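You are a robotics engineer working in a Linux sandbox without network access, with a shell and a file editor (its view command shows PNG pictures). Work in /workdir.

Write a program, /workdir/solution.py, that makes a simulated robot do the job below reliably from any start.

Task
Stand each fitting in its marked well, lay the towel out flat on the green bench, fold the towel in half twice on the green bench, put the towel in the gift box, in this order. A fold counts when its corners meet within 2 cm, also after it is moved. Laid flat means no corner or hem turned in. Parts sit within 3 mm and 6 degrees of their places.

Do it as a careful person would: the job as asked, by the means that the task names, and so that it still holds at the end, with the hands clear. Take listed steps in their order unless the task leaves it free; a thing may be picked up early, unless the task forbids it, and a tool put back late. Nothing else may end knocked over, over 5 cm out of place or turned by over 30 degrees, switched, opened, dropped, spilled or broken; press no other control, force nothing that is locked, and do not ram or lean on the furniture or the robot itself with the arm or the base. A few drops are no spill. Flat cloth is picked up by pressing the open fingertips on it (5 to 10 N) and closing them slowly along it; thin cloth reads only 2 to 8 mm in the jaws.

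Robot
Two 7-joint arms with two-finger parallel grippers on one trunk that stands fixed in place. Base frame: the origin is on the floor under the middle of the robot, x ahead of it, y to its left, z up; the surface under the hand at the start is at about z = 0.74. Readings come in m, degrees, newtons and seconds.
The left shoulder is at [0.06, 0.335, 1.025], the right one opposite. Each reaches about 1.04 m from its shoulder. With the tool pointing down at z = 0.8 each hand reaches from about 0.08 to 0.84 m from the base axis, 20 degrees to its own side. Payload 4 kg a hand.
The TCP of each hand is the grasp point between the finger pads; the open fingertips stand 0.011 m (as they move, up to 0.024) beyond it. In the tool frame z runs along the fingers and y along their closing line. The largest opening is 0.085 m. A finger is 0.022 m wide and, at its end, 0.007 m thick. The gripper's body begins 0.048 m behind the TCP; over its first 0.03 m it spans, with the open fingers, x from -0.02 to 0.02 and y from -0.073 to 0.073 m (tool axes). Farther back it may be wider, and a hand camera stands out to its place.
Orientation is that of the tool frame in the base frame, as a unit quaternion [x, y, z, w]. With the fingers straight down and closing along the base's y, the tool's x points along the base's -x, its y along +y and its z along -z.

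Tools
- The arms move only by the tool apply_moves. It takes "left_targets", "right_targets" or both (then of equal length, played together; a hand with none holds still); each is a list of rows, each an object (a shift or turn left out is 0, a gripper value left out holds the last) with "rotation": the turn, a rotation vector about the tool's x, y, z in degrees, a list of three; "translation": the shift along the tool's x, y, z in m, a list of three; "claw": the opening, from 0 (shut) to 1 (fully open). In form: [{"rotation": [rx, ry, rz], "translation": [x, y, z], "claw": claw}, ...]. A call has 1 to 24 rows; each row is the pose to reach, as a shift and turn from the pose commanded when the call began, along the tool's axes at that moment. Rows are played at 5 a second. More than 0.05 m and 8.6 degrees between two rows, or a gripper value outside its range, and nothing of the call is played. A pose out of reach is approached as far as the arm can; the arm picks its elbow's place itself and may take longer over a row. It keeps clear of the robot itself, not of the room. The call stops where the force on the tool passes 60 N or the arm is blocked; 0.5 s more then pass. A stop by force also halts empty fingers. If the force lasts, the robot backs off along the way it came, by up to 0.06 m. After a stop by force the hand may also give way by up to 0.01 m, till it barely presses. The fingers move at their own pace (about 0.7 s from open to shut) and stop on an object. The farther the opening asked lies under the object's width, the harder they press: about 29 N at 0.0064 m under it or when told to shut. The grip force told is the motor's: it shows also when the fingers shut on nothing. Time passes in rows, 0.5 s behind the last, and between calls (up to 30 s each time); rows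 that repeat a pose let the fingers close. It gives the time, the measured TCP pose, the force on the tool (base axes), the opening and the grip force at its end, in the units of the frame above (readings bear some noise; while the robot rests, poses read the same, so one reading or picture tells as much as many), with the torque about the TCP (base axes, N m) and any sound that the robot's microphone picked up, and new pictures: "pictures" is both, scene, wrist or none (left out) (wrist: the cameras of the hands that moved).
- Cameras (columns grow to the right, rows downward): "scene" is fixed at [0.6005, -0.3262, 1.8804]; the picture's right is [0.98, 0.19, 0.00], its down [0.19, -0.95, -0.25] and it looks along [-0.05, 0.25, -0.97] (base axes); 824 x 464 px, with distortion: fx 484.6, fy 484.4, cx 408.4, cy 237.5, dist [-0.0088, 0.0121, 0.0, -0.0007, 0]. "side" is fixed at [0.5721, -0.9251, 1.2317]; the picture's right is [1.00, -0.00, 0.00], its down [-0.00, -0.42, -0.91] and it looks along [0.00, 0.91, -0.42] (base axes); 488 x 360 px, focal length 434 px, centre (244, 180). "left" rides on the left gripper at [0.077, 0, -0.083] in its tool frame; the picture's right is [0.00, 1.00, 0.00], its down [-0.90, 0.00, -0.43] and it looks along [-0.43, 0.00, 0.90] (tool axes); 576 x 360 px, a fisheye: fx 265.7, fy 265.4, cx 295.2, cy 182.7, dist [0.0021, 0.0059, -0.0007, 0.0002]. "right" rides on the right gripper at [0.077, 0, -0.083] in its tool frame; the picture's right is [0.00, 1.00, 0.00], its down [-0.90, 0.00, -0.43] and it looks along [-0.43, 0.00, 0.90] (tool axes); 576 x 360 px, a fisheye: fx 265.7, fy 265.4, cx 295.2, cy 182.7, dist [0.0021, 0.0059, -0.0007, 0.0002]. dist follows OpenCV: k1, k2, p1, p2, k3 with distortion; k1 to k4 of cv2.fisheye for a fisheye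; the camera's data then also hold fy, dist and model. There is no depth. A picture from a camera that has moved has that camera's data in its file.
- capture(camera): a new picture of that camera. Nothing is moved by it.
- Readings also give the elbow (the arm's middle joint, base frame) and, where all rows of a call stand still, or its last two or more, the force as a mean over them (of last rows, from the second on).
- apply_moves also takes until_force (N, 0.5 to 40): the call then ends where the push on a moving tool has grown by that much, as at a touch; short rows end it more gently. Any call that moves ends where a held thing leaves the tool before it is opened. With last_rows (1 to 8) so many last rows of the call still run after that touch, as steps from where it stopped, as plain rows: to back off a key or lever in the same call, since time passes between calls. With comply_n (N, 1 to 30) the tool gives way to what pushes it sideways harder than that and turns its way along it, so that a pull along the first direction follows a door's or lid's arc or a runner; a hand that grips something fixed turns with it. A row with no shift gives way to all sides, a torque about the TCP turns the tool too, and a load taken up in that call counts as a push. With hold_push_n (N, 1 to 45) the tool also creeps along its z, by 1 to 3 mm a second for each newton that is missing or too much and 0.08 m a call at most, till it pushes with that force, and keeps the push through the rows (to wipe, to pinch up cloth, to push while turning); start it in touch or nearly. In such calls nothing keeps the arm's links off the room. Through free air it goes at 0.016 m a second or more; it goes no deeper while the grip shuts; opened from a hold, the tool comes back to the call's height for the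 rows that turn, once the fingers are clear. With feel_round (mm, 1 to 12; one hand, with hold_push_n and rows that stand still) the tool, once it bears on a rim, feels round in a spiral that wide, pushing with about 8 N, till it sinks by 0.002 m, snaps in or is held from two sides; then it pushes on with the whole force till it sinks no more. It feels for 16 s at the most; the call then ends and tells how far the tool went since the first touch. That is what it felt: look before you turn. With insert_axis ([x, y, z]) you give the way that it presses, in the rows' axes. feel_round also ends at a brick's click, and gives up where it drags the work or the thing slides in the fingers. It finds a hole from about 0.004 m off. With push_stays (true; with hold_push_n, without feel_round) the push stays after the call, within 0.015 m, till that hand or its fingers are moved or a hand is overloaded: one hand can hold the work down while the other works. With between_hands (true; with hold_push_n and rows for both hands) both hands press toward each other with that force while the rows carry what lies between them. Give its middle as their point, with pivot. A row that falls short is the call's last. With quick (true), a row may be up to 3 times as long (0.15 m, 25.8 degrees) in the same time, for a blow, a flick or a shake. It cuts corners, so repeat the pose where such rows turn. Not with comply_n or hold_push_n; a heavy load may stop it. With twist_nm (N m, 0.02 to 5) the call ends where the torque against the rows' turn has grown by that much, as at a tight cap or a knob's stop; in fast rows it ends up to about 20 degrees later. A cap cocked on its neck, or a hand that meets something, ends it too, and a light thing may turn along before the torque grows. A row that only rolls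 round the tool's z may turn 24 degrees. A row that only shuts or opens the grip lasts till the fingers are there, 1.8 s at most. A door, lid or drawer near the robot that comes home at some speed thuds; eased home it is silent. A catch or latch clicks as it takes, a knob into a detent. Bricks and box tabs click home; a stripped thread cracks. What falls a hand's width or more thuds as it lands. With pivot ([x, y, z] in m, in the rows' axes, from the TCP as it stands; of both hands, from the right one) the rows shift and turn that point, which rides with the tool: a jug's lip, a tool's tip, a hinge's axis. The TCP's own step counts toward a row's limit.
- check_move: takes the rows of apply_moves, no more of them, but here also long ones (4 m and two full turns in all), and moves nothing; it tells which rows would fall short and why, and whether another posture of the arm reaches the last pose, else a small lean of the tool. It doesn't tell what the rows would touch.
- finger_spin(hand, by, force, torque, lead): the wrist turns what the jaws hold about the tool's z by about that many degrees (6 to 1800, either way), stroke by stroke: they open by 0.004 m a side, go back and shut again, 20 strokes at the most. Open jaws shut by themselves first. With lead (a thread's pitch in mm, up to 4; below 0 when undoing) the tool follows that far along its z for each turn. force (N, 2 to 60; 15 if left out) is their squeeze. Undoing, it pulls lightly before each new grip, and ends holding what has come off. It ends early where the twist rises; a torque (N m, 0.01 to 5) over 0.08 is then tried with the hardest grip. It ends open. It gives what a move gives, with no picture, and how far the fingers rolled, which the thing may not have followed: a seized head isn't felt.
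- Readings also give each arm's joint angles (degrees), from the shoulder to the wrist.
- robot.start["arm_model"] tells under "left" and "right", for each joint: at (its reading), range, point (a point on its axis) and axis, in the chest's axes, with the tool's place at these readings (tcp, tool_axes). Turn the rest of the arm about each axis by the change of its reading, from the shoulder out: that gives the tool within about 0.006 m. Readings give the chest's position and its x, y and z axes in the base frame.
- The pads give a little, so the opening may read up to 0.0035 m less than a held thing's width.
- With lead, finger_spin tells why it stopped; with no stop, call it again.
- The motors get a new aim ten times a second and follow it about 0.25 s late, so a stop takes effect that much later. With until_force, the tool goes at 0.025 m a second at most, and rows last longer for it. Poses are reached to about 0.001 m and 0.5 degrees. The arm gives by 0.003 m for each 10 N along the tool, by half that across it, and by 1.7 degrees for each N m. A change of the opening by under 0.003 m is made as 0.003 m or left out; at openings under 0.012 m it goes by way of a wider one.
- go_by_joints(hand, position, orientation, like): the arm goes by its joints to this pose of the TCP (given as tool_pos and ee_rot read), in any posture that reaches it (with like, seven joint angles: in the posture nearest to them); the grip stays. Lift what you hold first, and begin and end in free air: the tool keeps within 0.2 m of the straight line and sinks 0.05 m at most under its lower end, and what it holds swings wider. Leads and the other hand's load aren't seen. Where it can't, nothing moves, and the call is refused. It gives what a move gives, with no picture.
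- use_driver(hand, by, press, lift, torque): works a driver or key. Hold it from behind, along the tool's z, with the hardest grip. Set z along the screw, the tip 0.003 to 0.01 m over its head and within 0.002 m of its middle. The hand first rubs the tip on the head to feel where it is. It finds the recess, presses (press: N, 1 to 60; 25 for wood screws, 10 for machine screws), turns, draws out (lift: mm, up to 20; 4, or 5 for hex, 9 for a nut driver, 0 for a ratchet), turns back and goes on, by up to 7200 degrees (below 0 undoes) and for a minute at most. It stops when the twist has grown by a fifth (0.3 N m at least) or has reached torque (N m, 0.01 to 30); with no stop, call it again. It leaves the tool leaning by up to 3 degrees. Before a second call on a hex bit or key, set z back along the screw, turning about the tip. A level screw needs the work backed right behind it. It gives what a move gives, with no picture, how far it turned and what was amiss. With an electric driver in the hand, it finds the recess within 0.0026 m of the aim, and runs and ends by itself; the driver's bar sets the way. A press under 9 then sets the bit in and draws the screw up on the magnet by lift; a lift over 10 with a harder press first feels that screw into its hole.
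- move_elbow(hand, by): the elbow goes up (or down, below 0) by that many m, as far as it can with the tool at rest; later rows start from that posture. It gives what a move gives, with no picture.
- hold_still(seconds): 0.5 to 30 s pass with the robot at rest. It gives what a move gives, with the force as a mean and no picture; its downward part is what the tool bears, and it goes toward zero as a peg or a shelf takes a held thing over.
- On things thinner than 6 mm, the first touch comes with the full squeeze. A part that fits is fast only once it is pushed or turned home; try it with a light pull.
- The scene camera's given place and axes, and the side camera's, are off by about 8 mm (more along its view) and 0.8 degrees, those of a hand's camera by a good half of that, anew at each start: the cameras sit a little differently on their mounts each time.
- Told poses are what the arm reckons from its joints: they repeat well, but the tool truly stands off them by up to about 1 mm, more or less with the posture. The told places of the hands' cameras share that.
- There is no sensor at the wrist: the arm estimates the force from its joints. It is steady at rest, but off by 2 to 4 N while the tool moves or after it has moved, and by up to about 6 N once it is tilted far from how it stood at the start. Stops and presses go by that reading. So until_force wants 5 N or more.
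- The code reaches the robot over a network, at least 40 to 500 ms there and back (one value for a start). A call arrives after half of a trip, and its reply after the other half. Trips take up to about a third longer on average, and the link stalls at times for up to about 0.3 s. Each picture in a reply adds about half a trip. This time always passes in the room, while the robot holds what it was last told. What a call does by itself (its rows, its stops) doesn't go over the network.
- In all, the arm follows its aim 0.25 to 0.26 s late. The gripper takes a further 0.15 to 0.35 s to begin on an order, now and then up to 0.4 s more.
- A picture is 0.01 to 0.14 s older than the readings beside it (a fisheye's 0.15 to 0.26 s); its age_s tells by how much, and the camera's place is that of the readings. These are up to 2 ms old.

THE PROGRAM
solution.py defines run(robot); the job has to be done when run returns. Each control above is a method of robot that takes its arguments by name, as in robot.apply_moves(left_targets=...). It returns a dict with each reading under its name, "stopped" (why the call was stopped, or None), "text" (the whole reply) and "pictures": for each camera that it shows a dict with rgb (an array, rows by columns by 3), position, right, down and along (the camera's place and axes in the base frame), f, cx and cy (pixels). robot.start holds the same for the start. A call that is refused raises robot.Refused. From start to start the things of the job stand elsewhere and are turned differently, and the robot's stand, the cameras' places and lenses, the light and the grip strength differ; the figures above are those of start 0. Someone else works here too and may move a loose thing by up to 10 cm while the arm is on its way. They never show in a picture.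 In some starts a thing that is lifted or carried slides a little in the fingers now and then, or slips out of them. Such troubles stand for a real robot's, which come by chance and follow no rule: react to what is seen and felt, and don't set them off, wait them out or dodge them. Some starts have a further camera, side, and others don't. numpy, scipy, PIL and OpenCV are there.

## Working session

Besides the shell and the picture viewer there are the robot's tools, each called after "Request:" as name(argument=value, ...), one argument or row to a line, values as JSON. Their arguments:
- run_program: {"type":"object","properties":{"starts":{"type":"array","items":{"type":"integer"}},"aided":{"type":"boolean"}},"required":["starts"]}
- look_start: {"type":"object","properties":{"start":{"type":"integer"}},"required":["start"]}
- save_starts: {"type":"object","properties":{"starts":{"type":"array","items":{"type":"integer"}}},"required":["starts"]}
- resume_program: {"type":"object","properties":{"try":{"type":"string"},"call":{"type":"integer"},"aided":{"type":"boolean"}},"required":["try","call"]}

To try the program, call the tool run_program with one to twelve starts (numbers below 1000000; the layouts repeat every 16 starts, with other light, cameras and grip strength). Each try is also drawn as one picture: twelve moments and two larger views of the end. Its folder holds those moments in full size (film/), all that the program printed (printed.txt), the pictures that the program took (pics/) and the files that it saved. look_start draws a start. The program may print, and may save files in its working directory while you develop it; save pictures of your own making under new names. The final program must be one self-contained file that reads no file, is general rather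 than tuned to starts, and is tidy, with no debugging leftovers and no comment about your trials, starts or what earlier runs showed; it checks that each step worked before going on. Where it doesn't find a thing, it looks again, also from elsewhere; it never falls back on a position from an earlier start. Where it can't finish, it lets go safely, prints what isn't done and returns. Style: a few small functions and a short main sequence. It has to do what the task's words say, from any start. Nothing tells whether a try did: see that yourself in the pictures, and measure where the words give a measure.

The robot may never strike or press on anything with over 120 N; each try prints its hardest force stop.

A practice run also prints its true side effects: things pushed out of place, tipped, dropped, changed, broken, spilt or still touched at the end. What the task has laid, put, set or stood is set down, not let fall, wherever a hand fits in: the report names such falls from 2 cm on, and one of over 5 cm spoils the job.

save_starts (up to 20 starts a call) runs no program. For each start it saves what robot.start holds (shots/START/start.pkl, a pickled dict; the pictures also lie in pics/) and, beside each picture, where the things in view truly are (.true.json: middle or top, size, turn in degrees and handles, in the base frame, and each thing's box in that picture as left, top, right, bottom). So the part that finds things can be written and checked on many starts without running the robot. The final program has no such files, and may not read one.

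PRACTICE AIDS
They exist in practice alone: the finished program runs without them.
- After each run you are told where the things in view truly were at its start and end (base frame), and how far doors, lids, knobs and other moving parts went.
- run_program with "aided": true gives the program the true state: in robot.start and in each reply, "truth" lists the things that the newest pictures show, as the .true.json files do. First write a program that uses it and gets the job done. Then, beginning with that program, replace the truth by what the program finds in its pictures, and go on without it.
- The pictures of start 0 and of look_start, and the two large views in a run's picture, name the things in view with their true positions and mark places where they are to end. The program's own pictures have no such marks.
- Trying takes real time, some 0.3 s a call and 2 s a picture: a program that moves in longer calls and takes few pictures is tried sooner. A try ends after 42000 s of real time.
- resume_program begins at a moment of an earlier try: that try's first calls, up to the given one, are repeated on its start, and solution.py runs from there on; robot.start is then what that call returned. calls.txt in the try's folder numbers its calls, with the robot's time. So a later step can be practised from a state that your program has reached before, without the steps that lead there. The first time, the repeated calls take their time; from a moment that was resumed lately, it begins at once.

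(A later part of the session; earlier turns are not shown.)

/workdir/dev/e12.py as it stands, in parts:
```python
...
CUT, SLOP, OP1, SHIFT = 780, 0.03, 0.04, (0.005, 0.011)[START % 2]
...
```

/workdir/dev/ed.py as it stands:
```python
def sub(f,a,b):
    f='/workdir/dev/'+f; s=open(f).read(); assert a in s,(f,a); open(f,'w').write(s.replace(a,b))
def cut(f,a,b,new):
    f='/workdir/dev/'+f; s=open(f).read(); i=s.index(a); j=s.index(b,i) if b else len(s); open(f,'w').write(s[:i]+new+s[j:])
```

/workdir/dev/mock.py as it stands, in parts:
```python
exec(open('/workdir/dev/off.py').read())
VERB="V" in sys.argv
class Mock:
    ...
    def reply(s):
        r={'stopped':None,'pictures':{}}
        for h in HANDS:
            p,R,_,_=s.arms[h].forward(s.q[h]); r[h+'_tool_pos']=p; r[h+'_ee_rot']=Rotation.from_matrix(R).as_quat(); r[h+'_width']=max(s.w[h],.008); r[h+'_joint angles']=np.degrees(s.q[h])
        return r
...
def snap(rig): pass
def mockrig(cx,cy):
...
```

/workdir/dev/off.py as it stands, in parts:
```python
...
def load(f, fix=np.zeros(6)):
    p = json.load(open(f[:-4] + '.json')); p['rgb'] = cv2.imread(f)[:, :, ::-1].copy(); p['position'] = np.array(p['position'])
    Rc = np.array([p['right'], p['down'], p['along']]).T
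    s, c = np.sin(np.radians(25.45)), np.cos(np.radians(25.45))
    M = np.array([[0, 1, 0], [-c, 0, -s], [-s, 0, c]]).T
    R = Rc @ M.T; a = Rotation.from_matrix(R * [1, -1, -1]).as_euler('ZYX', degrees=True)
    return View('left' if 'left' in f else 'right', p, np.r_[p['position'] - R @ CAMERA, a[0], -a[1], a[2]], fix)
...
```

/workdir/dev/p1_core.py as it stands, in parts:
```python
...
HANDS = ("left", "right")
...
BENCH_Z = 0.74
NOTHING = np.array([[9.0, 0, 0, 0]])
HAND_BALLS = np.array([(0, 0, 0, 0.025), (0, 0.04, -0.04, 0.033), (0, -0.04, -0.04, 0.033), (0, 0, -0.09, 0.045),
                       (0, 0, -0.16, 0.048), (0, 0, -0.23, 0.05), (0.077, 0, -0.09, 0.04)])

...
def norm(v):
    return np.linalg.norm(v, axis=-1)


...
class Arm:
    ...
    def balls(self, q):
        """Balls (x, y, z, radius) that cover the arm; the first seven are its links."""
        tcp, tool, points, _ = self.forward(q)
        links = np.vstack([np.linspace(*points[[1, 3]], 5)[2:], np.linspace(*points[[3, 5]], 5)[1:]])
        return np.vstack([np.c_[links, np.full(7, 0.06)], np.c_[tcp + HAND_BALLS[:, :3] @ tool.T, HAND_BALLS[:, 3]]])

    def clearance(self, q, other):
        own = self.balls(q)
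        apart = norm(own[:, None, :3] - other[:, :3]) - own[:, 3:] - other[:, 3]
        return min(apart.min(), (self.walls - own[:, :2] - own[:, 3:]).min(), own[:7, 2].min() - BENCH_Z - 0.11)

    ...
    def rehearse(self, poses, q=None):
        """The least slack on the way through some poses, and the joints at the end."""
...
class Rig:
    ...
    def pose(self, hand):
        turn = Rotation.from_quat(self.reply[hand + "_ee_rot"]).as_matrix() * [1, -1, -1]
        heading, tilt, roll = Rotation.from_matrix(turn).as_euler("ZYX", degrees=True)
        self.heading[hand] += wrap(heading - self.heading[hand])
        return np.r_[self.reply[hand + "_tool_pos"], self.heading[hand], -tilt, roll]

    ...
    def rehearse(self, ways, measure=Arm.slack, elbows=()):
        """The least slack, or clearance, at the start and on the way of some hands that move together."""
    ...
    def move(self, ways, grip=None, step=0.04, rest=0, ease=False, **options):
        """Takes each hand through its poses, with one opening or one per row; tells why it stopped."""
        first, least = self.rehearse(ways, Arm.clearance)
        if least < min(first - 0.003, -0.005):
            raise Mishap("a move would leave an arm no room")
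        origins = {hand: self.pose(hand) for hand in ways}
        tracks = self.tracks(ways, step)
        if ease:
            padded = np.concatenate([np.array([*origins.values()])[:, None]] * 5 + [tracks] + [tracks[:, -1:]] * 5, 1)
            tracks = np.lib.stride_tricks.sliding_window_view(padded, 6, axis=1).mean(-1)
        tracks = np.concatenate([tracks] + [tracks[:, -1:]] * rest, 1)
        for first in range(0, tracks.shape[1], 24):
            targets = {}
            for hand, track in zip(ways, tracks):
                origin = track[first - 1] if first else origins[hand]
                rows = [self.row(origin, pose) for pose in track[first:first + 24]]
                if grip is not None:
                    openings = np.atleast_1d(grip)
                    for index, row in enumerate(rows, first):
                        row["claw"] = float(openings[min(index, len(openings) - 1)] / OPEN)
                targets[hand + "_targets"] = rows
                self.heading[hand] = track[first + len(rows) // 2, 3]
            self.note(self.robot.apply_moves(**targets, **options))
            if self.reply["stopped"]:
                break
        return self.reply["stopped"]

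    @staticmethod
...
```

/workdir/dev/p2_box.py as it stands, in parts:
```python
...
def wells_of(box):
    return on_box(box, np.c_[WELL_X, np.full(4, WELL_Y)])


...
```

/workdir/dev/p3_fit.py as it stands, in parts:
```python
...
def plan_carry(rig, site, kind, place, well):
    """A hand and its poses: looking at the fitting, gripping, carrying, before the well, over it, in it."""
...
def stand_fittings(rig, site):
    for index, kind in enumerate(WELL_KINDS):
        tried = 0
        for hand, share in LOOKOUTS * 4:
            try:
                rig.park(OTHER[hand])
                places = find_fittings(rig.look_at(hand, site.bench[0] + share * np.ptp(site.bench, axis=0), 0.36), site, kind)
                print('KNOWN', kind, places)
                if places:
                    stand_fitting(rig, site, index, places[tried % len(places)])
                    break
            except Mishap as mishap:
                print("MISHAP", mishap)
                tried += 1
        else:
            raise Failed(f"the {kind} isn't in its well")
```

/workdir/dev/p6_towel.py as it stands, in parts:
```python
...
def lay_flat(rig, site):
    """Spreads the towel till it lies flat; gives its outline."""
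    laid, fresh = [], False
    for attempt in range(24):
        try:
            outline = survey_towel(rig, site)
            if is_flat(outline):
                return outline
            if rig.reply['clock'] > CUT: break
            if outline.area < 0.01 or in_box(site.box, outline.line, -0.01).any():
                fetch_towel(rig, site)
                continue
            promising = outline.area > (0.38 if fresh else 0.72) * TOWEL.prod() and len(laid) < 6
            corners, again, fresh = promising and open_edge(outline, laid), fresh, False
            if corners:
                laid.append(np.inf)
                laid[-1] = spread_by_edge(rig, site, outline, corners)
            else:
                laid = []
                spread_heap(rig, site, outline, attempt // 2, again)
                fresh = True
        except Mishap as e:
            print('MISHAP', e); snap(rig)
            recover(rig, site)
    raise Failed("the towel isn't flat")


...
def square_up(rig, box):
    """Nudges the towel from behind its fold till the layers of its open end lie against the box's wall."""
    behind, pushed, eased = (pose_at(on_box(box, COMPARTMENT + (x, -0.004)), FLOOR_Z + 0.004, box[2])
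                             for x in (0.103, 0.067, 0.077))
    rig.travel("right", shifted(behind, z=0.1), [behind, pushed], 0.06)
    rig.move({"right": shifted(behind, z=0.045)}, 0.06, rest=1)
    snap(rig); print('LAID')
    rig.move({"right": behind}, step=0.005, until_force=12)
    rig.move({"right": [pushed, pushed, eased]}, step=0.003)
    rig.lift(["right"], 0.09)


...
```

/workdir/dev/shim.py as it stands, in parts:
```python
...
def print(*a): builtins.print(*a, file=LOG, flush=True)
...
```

```bash
cd /workdir/runs; sed -n 76,135p 021_start51/log.txt | cut -c1-150; python3 - <<'E'
import pickle,numpy as np
L=pickle.load(open('/workdir/runs/021_start51/log.pkl','rb'))
for n,r in L:
    if 57<n<66: print(n,np.round(r['left_joint angles']),np.round(r['left_elbow'],3),np.round(r['right_elbow'],3), np.round(r['right_tool_pos'],3))
E
grep -n -i -E 'short|itself' 021_start51/calls.txt | head
```

```text
59 140s(5) look<stand_fitting L 0.1851 -0.3335 0.8292 h-77 t35 r-0 w15.9 F-3,-2,-2  PIC
well None
60 141s(3) lift<stand_fitting L 0.1851 -0.3335 0.8280 h-77 t35 r-0 w15.9 F-3,-3,-2  
61 144s(11) stand_fitting<stand_fittings L 0.1231 -0.2796 0.8279 h-81 t35 r0 w15.9 F-3,-2,-2  
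62 147s(10) stand_fitting<stand_fittings L 0.3215 -0.1881 0.7934 h-64 t35 r-0 w15.9 F-2,-2,-2  
63 152s(16) stand_fitting<stand_fittings L 0.3682 -0.1983 0.7909 h-61 t35 r-0 w15.9 F-3,-2,-3  
64 158s(16) stand_fitting<stand_fittings L 0.4148 -0.2085 0.7873 h-57 t35 r-0 w15.9 F-4,-2,-2  
65 162s(19) stand_fitting<stand_fittings L 0.4511 -0.2168 0.7867 h-55 t35 r-0 w15.9 F-0,0,-2 !20 (left hand): the force on the tool changed by as much
66 164s(4) let_go<stand_fitting L 0.4502 -0.2172 0.7851 h-55 t35 r-0 w24.3 F-2,0,-3  
67 165s(3) lift<let_go L 0.4498 -0.2168 0.8460 h-56 t35 r0 w24.3 F-3,-2,-3  
68 169s(9) travel<park L 0.3378 0.3604 1.1019 h0 t-0 r-0 w85.3 F-1,1,0  
69 171s(5) travel<look_at R 0.2559 -0.1822 0.9978 h37 t15 r-0 w84.8 F1,-1,-1  
70 172s(4) look<look_at R 0.2564 -0.1825 0.9980 h37 t15 r-0 w84.8 F0,-1,-1  PIC
score 0.52
BOX [  0.3571  -0.1917 -15.312 ] [  0.265   -0.1759 -12.312 ]
MISHAP the plug didn't get into its well
71 175s(8) travel<look_at R 0.6193 -0.3134 0.9920 h2 t25 r0 w84.8 F-1,-0,-2  
72 176s(3) look<look_at R 0.6188 -0.3132 0.9924 h2 t25 r0 w84.8 F-1,-0,-1  PIC
KNOWN plug [array([ 0.5801, -0.0259])]
73 179s(7) travel<pick_fitting R 0.5677 -0.0343 0.8078 h30 t35 r-0 w84.8 F-0,0,-1  
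74 180s(4) look<pick_fitting R 0.5670 -0.0338 0.8082 h30 t35 r0 w84.8 F-0,0,-0  PIC
HEAD plug strainer 0.46254784 [ 0.5758 -0.0163] None
MISHAP that isn't the plug
75 183s(10) travel<park R 0.4151 -0.3609 1.0716 h-0 t10 r0 w84.8 F-1,1,-2  
76 186s(6) travel<look_at L 0.3166 0.1907 0.9915 h-29 t25 r0 w85.3 F-5,0,-0  
77 186s(4) look<look_at L 0.3167 0.1908 0.9916 h-29 t25 r-0 w85.3 F-4,-0,-0  PIC
KNOWN plug []
78 189s(7) travel<park L 0.3400 0.3594 1.1031 h-0 t0 r-0 w85.3 F-2,-0,-1  
79 192s(9) travel<look_at R 0.5722 -0.1858 0.9921 h16 t25 r0 w84.8 F-0,0,-0  
80 192s(4) look<look_at R 0.5723 -0.1858 0.9921 h16 t25 r0 w84.8 F-0,0,-0  PIC
KNOWN plug [array([ 0.5778, -0.0201])]
81 195s(9) travel<pick_fitting R 0.5650 -0.0288 0.8083 h31 t35 r-0 w84.8 F-0,-1,0  
82 197s(7) look<pick_fitting R 0.5650 -0.0286 0.8077 h31 t35 r-0 w84.8 F-0,-0,-0  PIC
MISHAP the plug wasn't picked up
83 200s(11) travel<look_at R 0.4000 -0.3149 0.9907 h3 t25 r0 w84.8 F-0,0,-1  
84 201s(6) look<look_at R 0.4004 -0.3149 0.9906 h3 t25 r-0 w84.8 F-0,0,-1  PIC
KNOWN plug [array([ 0.5736, -0.0268])]
85 204s(12) travel<pick_fitting R 0.5601 -0.0343 0.8091 h31 t35 r0 w84.8 F0,0,0  
86 206s(8) go_by_joints<set_posture R 0.5609 -0.0348 0.8082 h31 t35 r0 w84.8 F1,0,1  
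87 207s(5) look<pick_fitting R 0.5609 -0.0347 0.8082 h31 t35 r0 w84.8 F1,0,1  PIC
MISHAP the plug wasn't picked up
88 210s(12) travel<park R 0.4147 -0.3588 1.0742 h0 t10 r-0 w84.8 F0,1,-1  
89 213s(9) travel<look_at L 0.4975 0.1823 0.9908 h-19 t25 r0 w84.8 F-3,1,-1  
90 214s(5) look<look_at L 0.4976 0.1824 0.9912 h-19 t25 r0 w85.3 F-3,1,-1  PIC
KNOWN plug [array([ 0.5758, -0.0167])]
91 216s(7) travel<park L 0.3405 0.3600 1.1032 h0 t0 r-0 w84.8 F-2,1,0  
92 219s(11) travel<pick_fitting R 0.5638 -0.0244 0.8079 h31 t35 r0 w84.8 F-1,-0,0  
93 220s(4) look<pick_fitting R 0.5639 -0.0249 0.8080 h31 t35 r0 w84.8 F-1,-0,0  PIC
HEAD plug plug 0.4773757 [ 0.591  -0.0132] 12
94 223s(10) travel<set_upright R 0.5935 -0.0127 0.8576 h12 t-12 r-0 w84.8 F0,0,0  
95 225s(6) grip_head<set_upright R 0.5949 -0.0121 0.7948 h12 t-12 r0 w42.4 F-0,0,-1  
96 227s(7) grip_head<set_upright R 0.5942 -0.0125 0.7663 h12 t-12 r-0 w42.4 F-2,0,1  
97 228s(3) grip_head<set_upright R 0.5945 -0.0128 0.7650 h12 t-12 r0 w42.4 F-2,0,0  
98 230s(7) grip_head<set_upright R 0.5946 -0.0125 0.7654 h12 t-12 r0 w42.1 F-0,0,1  
99 231s(5) set_upright<pick_fitting R 0.5946 -0.0125 0.7653 h12 t-12 r0 w44.8 F-0,0,0  
100 233s(7) set_upright<pick_fitting R 0.5945 -0.0124 0.8457 h12 t10 r-0 w44.8 F-1,-1,-1  
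101 236s(7) travel<pick_fitting R 0.5624 -0.0245 0.8068 h31 t35 r-0 w84.8 F-1,0,-1  
102 236s(6) look<pick_fitting R 0.5626 -0.0244 0.8080 h31 t35 r-0 w84.8 F-1,0,-1  PIC
HEAD plug plug 0.4783883 [ 0.5898 -0.0133] 12
103 240s(11) travel<set_upright R 0.5935 -0.0120 0.8568 h12 t-12 r0 w84.8 F-0,0,-1  
58 [ 78.  45.  -2.  95.  33.   6. -34.] [0.124 0.041 1.324] [ 0.056 -0.334  1.446] [ 0.415 -0.36   1.073]
59 [ 78.  45.  -2.  95.  33.   6. -34.] [0.125 0.041 1.324] [ 0.056 -0.334  1.446] [ 0.415 -0.36   1.073]
60 [ 78.  45.  -2.  95.  33.   5. -34.] [0.125 0.04  1.323] [ 0.056 -0.334  1.446] [ 0.415 -0.36   1.073]
61 [ 91.  40.   8. 109.  27.  -4. -33.] [0.062 0.06  1.347] [ 0.056 -0.334  1.446] [ 0.415 -0.36   1.073]
62 [ 72.  42.  13. 116.  34. -15. -36.] [0.154 0.061 1.335] [ 0.056 -0.334  1.446] [ 0.415 -0.36   1.073]
63 [ 65.  44.   9. 109.  36. -11. -37.] [0.19  0.065 1.325] [ 0.056 -0.334  1.446] [ 0.415 -0.36   1.073]
64 [ 59.  47.   4. 102.  37.  -5. -38.] [0.225 0.07  1.312] [ 0.056 -0.334  1.446] [ 0.415 -0.36   1.073]
65 [ 54.  49.  -1.  97.  38.  -1. -37.] [0.253 0.077 1.3  ] [ 0.056 -0.334  1.446] [ 0.415 -0.36   1.073]
```

```bash
cd /workdir/dev; mkdir -p old021; cp p*.py shim.py old021/; cat > /tmp/e1.py <<'E'
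exec(open('/workdir/dev/ed.py').read())
import re
# strip debugging from the parts
for f in ('p2_box.py','p3_fit.py','p5_hold.py','p6_towel.py'):
    s=open('/workdir/dev/'+f).read()
    s=s.replace("; snap(rig)\n","\n").replace("    snap(rig); print('LAID')\n","")
    s=re.sub(r"^ *(print\(.*\)|snap\(rig\)|show\(rig, outline\)|save_state\(.*\)|if rig.reply\['clock'\] > CUT: break)\n","",s,flags=re.M)
    s=s.replace("except Mishap as e:","except Mishap:").replace("except Mishap as mishap:","except Mishap:").replace("OP1","0.04")
    open('/workdir/dev/'+f,'w').write(s)
sub('p1_core.py','''NOTHING = np.array([[9.0, 0, 0, 0]])
''','''NOTHING = np.array([[9.0, 0, 0, 0]])
TRUNK = np.array([(0, -0.2, 1.02, 0.09), (0, 0, 1.02, 0.09), (0, 0.2, 1.02, 0.09), (0, 0, 0.85, 0.09)])
''')
sub('p1_core.py','''        own = self.balls(q)
        apart =''','''        own, other = self.balls(q), np.vstack([other, TRUNK, (*self.points[1] * (1, -1, 1), 0.08)])
        apart =''')
sub('p1_core.py','''            if self.reply["stopped"]:
                break
        return self.reply["stopped"]
''','''            short = max(norm(self.pose(hand)[:3] - track[first:first + 24][-1, :3]) for hand, track in zip(ways, tracks))
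            if self.reply["stopped"] or short > 0.03 and "hold_push_n" not in options:
                return True
        return False
''')
sub('p1_core.py','tells why it stopped.','tells if it fell short.')
E
python3 /tmp/e1.py; grep -n -E 'print|snap|show\(|CUT|SLOP|SHIFT' p*.py
cat > /tmp/m1.py <<'E'
exec(open('/workdir/dev/mock.py').read())
m,rig,site=mockrig(.485,.07)
for q in ([78,45,-2,95,33,6,-34],[91,40,8,109,27,-4,-33],[72,42,13,116,34,-15,-36]): print(rig.arms['left'].clearance(np.radians(q),NOTHING))
import pickle
worst=[]
for d in glob.glob('/workdir/runs/021_*')+glob.glob('/workdir/runs/015_*'):
    if '51' in d[-2:]: continue
    try: L=pickle.load(open(d+'/log.pkl','rb'))
    except Exception: continue
    for n,r in L:
        for h in HANDS:
            a=rig.arms[h]; own=a.balls(np.radians(r[h+'_joint angles'])); o=np.vstack([TRUNK,(*a.points[1]*(1,-1,1),.08)])
            worst.append(((norm(own[:,None,:3]-o[:,:3])-own[:,3:]-o[:,3]).min(),d[-11:],n,h))
print(sorted(worst)[:8])
E
python3 /tmp/m1.py
```

```text
p6_towel.py:187:                    for pair, length, shift in zip((near, far), spans, (0, SHIFT)))
p6_towel.py:226:        if has_size(outline, size, (0.01, 0.02), SLOP):
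0.018721678620112342
-0.026663601333326056
0.04400526075713568
[(np.float64(-0.009159517497636799), '015_start19', 135, 'right'), (np.float64(-0.008397688870237424), '015_start19', 136, 'right'), (np.float64(-0.007303774352517001), '015_start19', 134, 'right'), (np.float64(-0.003960309352466995), '015_start22', 11, 'left'), (np.float64(-0.0034774663768573633), '015_start22', 10, 'left'), (np.float64(0.033191209741820105), '021_start59', 46, 'right'), (np.float64(0.033365968262350804), '021_start56', 8, 'left'), (np.float64(0.03381667390887544), '021_start56', 9, 'left')]
```

```bash
cd /workdir/dev; cat > /tmp/e2.py <<'E'
exec(open('/workdir/dev/ed.py').read())
sub('p1_core.py','[(0, -0.2, 1.02, 0.09), (0, 0, 1.02, 0.09), (0, 0.2, 1.02, 0.09), (0, 0, 0.85, 0.09)]','[(0, -0.2, 1.02, 0.085), (0, 0, 1.02, 0.085), (0, 0.2, 1.02, 0.085), (0, 0, 0.85, 0.085)]')
E
python3 /tmp/e2.py; cat > /tmp/m2.py <<'E'
exec(open('/workdir/dev/mock.py').read())
for cx,cy in ((.485,.02),(.485,.07),(.535,.02)):
  m,rig,site=mockrig(cx,cy); b0=site.box.copy()
  for d in ((0,0,0),(-.05,-.03,10),(-.081,-.03,-12),(-.1,0,12),(0,-.1,-12),(-.07,-.07,12)):
    site.box=b0+d; out=[]
    for i in (0,1,2):
        t=time.time()
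        try:
            h,ps=plan_carry(rig,site,'plug',np.array((cx+.06,cy-.31)),wells_of(site.box)[i]); out.append('%s %.3f %s %.0fs'%(h[0],rig.arms[h].rehearse(ps)[0],ps[-1][3:5].round(),time.time()-t))
        except Mishap as e: out.append('NO')
    print(cx,cy,d,wells_of(site.box)[0].round(2),out,flush=True)
E
python3 /tmp/m2.py
```

```text
0.485 0.02 (0, 0, 0) [ 0.25 -0.29] ['r 0.029 [103.  35.] 0s', 'r 0.044 [100.  25.] 0s', 'r 0.031 [68. 25.] 0s']
0.485 0.02 (-0.05, -0.03, 10) [ 0.22 -0.33] ['r 0.021 [121.  25.] 1s', 'r 0.022 [93. 25.] 0s', 'r 0.022 [-85.  25.] 0s']
0.485 0.02 (-0.081, -0.03, -12) [ 0.15 -0.3 ] ['NO', 'r 0.034 [159.  25.] 1s', 'r 0.037 [123.  25.] 1s']
0.485 0.02 (-0.1, 0, 12) [ 0.17 -0.31] ['l 0.021 [-110.   35.] 1s', 'r 0.032 [133.  25.] 1s', 'r 0.032 [103.  25.] 0s']
0.485 0.02 (0, -0.1, -12) [ 0.23 -0.37] ['r 0.031 [110.  25.] 1s', 'r 0.034 [79. 25.] 1s', 'r 0.020 [49. 25.] 0s']
0.485 0.02 (-0.07, -0.07, 12) [ 0.2  -0.38] ['r 0.021 [-166.   25.] 1s', 'r 0.034 [-128.   25.] 1s', 'r 0.023 [-94.  25.] 0s']
0.485 0.07 (0, 0, 0) [ 0.25 -0.24] ['r 0.031 [116.  35.] 0s', 'r 0.052 [111.  25.] 0s', 'r 0.037 [77. 25.] 0s']
0.485 0.07 (-0.05, -0.03, 10) [ 0.22 -0.28] ['r 0.025 [138.  25.] 1s', 'r 0.026 [106.  25.] 0s', 'r 0.021 [-75.  15.] 0s']
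0.485 0.07 (-0.081, -0.03, -12) [ 0.15 -0.25] ['r 0.010 [193.  35.] 2s', 'r 0.024 [176.  25.] 1s', 'r 0.021 [106.  25.] 0s']
0.485 0.07 (-0.1, 0, 12) [ 0.17 -0.26] ['r 0.028 [155.  35.] 1s', 'r 0.042 [148.  25.] 1s', 'r 0.041 [114.  25.] 0s']
0.485 0.07 (0, -0.1, -12) [ 0.23 -0.32] ['r 0.028 [126.  25.] 1s', 'r 0.030 [91. 25.] 1s', 'r 0.022 [59. 15.] 0s']
0.485 0.07 (-0.07, -0.07, 12) [ 0.2  -0.33] ['r 0.031 [154.  25.] 1s', 'r 0.049 [126.  25.] 1s', 'r 0.043 [97. 25.] 0s']
0.535 0.02 (0, 0, 0) [ 0.3  -0.29] ['r 0.037 [101.  25.] 0s', 'r 0.024 [69. 25.] 0s', 'r 0.021 [-23.  15.] 0s']
0.535 0.02 (-0.05, -0.03, 10) [ 0.27 -0.33] ['r 0.037 [90. 35.] 1s', 'r 0.022 [-87.  15.] 0s', 'r 0.031 [-56.  15.] 0s']
0.535 0.02 (-0.081, -0.03, -12) [ 0.2 -0.3] ['r 0.043 [135.  35.] 1s', 'r 0.033 [97. 35.] 1s', 'r 0.047 [93. 25.] 0s']
0.535 0.02 (-0.1, 0, 12) [ 0.22 -0.31] ['r 0.024 [130.  25.] 1s', 'r 0.025 [100.  25.] 0s', 'r 0.027 [-79.  15.] 0s']
0.535 0.02 (0, -0.1, -12) [ 0.28 -0.37] ['r 0.026 [82. 25.] 1s', 'r 0.020 [51. 45.] 0s', 'r 0.038 [-69.  15.] 0s']
0.535 0.02 (-0.07, -0.07, 12) [ 0.25 -0.38] ['r 0.031 [78. 35.] 1s', 'r 0.021 [-96.  25.] 0s', 'r 0.024 [-63.  15.] 0s']
```

```bash
cd /workdir/runs; for s in 52 53 55 57 60 61 62; do echo == $s; awk '/^STATE flat/{p=1} p' 021_start$s/log.txt | grep OUTLINE | cut -c1-200; done; grep -h -B3 'STATE flat' 021*/log.txt | grep OUTLINE | cut -c1-200
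```

```text
== 52
OUTLINE area 0.512 c [0.536  0.1783] ang 1 size [0.1367 0.399 ] [([0.47, -0.028], 82, 1), ([0.608, -0.018], 93, 1), ([0.601, 0.38], 87, 1), ([0.461, 0.382], 82, 1)]
OUTLINE area 0.271 c [0.5407 0.0715] ang -1 size [0.1424 0.2041] [([0.467, -0.031], 84, 1), ([0.607, -0.032], 91, 1), ([0.615, 0.178], 86, 1), ([0.47, 0.167], 97, 1)]
OUTLINE area 0.269 c [ 0.4188 -0.1523] ang -89 size [0.1459 0.1964] [([0.321, -0.228], 87, 1), ([0.525, -0.221], 86, 1), ([0.511, -0.076], 89, 1), ([0.318, -0.08], 89, 1)]
== 53
OUTLINE area 0.506 c [0.5425 0.1723] ang -1 size [0.1352 0.4   ] [([0.474, -0.03], 84, 1), ([0.606, -0.032], 87, 1), ([0.613, 0.358], 98, 0), ([0.477, 0.379], 82, 1)]
OUTLINE area 0.263 c [0.5445 0.0751] ang -1 size [0.1372 0.1999] [([0.473, -0.026], 87, 1), ([0.608, -0.031], 85, 1), ([0.624, 0.177], 82, 1), ([0.474, 0.175], 87, 1)]
OUTLINE area 0.274 c [ 0.3255 -0.1523] ang -89 size [0.1446 0.2008] [([0.225, -0.224], 93, 1), ([0.431, -0.226], 82, 1), ([0.425, -0.077], 88, 1), ([0.225, -0.078], 82, 1)]
== 55
OUTLINE area 0.506 c [0.6148 0.2758] ang 0 size [0.1359 0.3979] [([0.552, 0.074], 85, 1), ([0.682, 0.077], 80, 0), ([0.683, 0.462], 96, 0), ([0.548, 0.479], 89, 1)]
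OUTLINE area 0.262 c [0.6218 0.179 ] ang 1 size [0.1425 0.1956] [([0.553, 0.078], 86, 1), ([0.689, 0.08], 85, 1), ([0.696, 0.275], 80, 0), ([0.552, 0.274], 95, 1)]
OUTLINE area 0.263 c [ 0.4964 -0.0448] ang -83 size [0.1456 0.192 ] [([0.407, -0.131], 84, 1), ([0.603, -0.106], 86, 1), ([0.591, 0.027], 71, 0), ([0.393, 0.017], 88, 1)]
== 57
OUTLINE area 0.514 c [0.539 0.22 ] ang -2 size [0.136  0.4011] [([0.461, 0.022], 86, 1), ([0.595, 0.014], 94, 1), ([0.611, 0.418], 94, 1), ([0.479, 0.431], 81, 1)]
OUTLINE area 0.271 c [0.5398 0.1229] ang -4 size [0.1422 0.2026] [([0.462, 0.026], 89, 1), ([0.602, 0.017], 89, 1), ([0.618, 0.223], 88, 1), ([0.473, 0.224], 93, 1)]
OUTLINE area 0.269 c [ 0.426  -0.1034] ang -88 size [0.1427 0.1982] [([0.324, -0.17], 84, 0), ([0.53, -0.17], 89, 1), ([0.521, -0.029], 88, 1), ([0.326, -0.03], 85, 1)]
== 60
OUTLINE area 0.494 c [0.5942 0.1838] ang 2 size [0.1342 0.3924] [([0.542, -0.021], 83, 1), ([0.673, -0.01], 89, 1), ([0.658, 0.377], 96, 1), ([0.521, 0.386], 82, 1)]
OUTLINE area 0.255 c [0.6034 0.0871] ang 4 size [0.1388 0.1932] [([0.542, -0.017], 85, 1), ([0.675, -0.008], 90, 1), ([0.678, 0.183], 73, 0), ([0.526, 0.18], 87, 1)]
OUTLINE area 0.262 c [ 0.3803 -0.1524] ang -86 size [0.1503 0.1892] [([0.278, -0.084], 82, 1), ([0.288, -0.229], 90, 1), ([0.48, -0.22], 90, 1), ([0.466, -0.079], 102, 1)]
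== 61
OUTLINE area 0.506 c [0.5412 0.2197] ang -2 size [0.1345 0.3999] [([0.463, 0.021], 83, 1), ([0.596, 0.013], 91, 1), ([0.614, 0.419], 86, 1), ([0.476, 0.429], 78, 1)]
OUTLINE area 0.268 c [0.5417 0.1176] ang -4 size [0.1413 0.2014] [([0.464, 0.021], 87, 1), ([0.591, 0.014], 99, 0), ([0.619, 0.212], 82, 0), ([0.477, 0.22], 94, 1)]
OUTLINE area 0.275 c [ 0.4232 -0.1015] ang 88 size [0.1464 0.1991] [([0.322, -0.174], 89, 1), ([0.527, -0.176], 85, 1), ([0.524, -0.032], 91, 1), ([0.324, -0.025], 85, 1)]
== 62
OUTLINE area 0.504 c [0.6095 0.1678] ang -1 size [0.1363 0.3937] [([0.547, -0.034], 85, 1), ([0.682, -0.031], 85, 1), ([0.686, 0.362], 89, 1), ([0.548, 0.376], 79, 1)]
OUTLINE area 0.258 c [0.6126 0.0687] ang 1 size [0.1399 0.1954] [([0.547, -0.032], 89, 1), ([0.683, -0.027], 89, 1), ([0.688, 0.17], 81, 1), ([0.542, 0.166], 90, 1)]
OUTLINE area 0.245 c [ 0.4855 -0.1517] ang -83 size [0.1461 0.18  ] [([0.396, -0.227], 87, 1), ([0.584, -0.214], 94, 1), ([0.563, -0.068], 96, 1), ([0.396, -0.088], 89, 1)]
OUTLINE area 0.998 c [0.4689 0.1785] ang 1 size [0.2722 0.3933] [([0.334, -0.019], 93, 1), ([0.606, -0.02], 85, 1), ([0.598, 0.38], 90, 1), ([0.329, 0.367], 96, 1)]
OUTLINE area 0.990 c [0.4741 0.1804] ang 0 size [0.2738 0.3878] [([0.335, -0.013], 88, 1), ([0.606, -0.014], 94, 1), ([0.601, 0.38], 91, 1), ([0.336, 0.371], 93, 1)]
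OUTLINE area 0.998 c [0.5412 0.2793] ang 1 size [0.2738 0.3906] [([0.412, 0.081], 92, 1), ([0.685, 0.083], 85, 1), ([0.679, 0.474], 92, 1), ([0.409, 0.475], 92, 1)]
OUTLINE area 0.998 c [0.4703 0.2291] ang -2 size [0.273  0.3933] [([0.326, 0.042], 90, 1), ([0.594, 0.027], 91, 1), ([0.61, 0.419], 94, 1), ([0.341, 0.428], 101, 1)]
OUTLINE area 0.977 c [0.5238 0.1817] ang 3 size [0.2717 0.3854] [([0.407, -0.022], 91, 1), ([0.671, -0.006], 87, 1), ([0.65, 0.376], 98, 1), ([0.385, 0.369], 94, 1)]
OUTLINE area 0.982 c [0.4737 0.2276] ang -2 size [0.2726 0.3866] [([0.331, 0.04], 95, 1), ([0.598, 0.031], 96, 1), ([0.608, 0.419], 91, 1), ([0.344, 0.426], 92, 1)]
OUTLINE area 0.989 c [0.5371 0.172 ] ang -0 size [0.2714 0.3906] [([0.41, -0.025], 92, 1), ([0.68, -0.024], 82, 1), ([0.679, 0.364], 89, 1), ([0.406, 0.371], 90, 1)]
```

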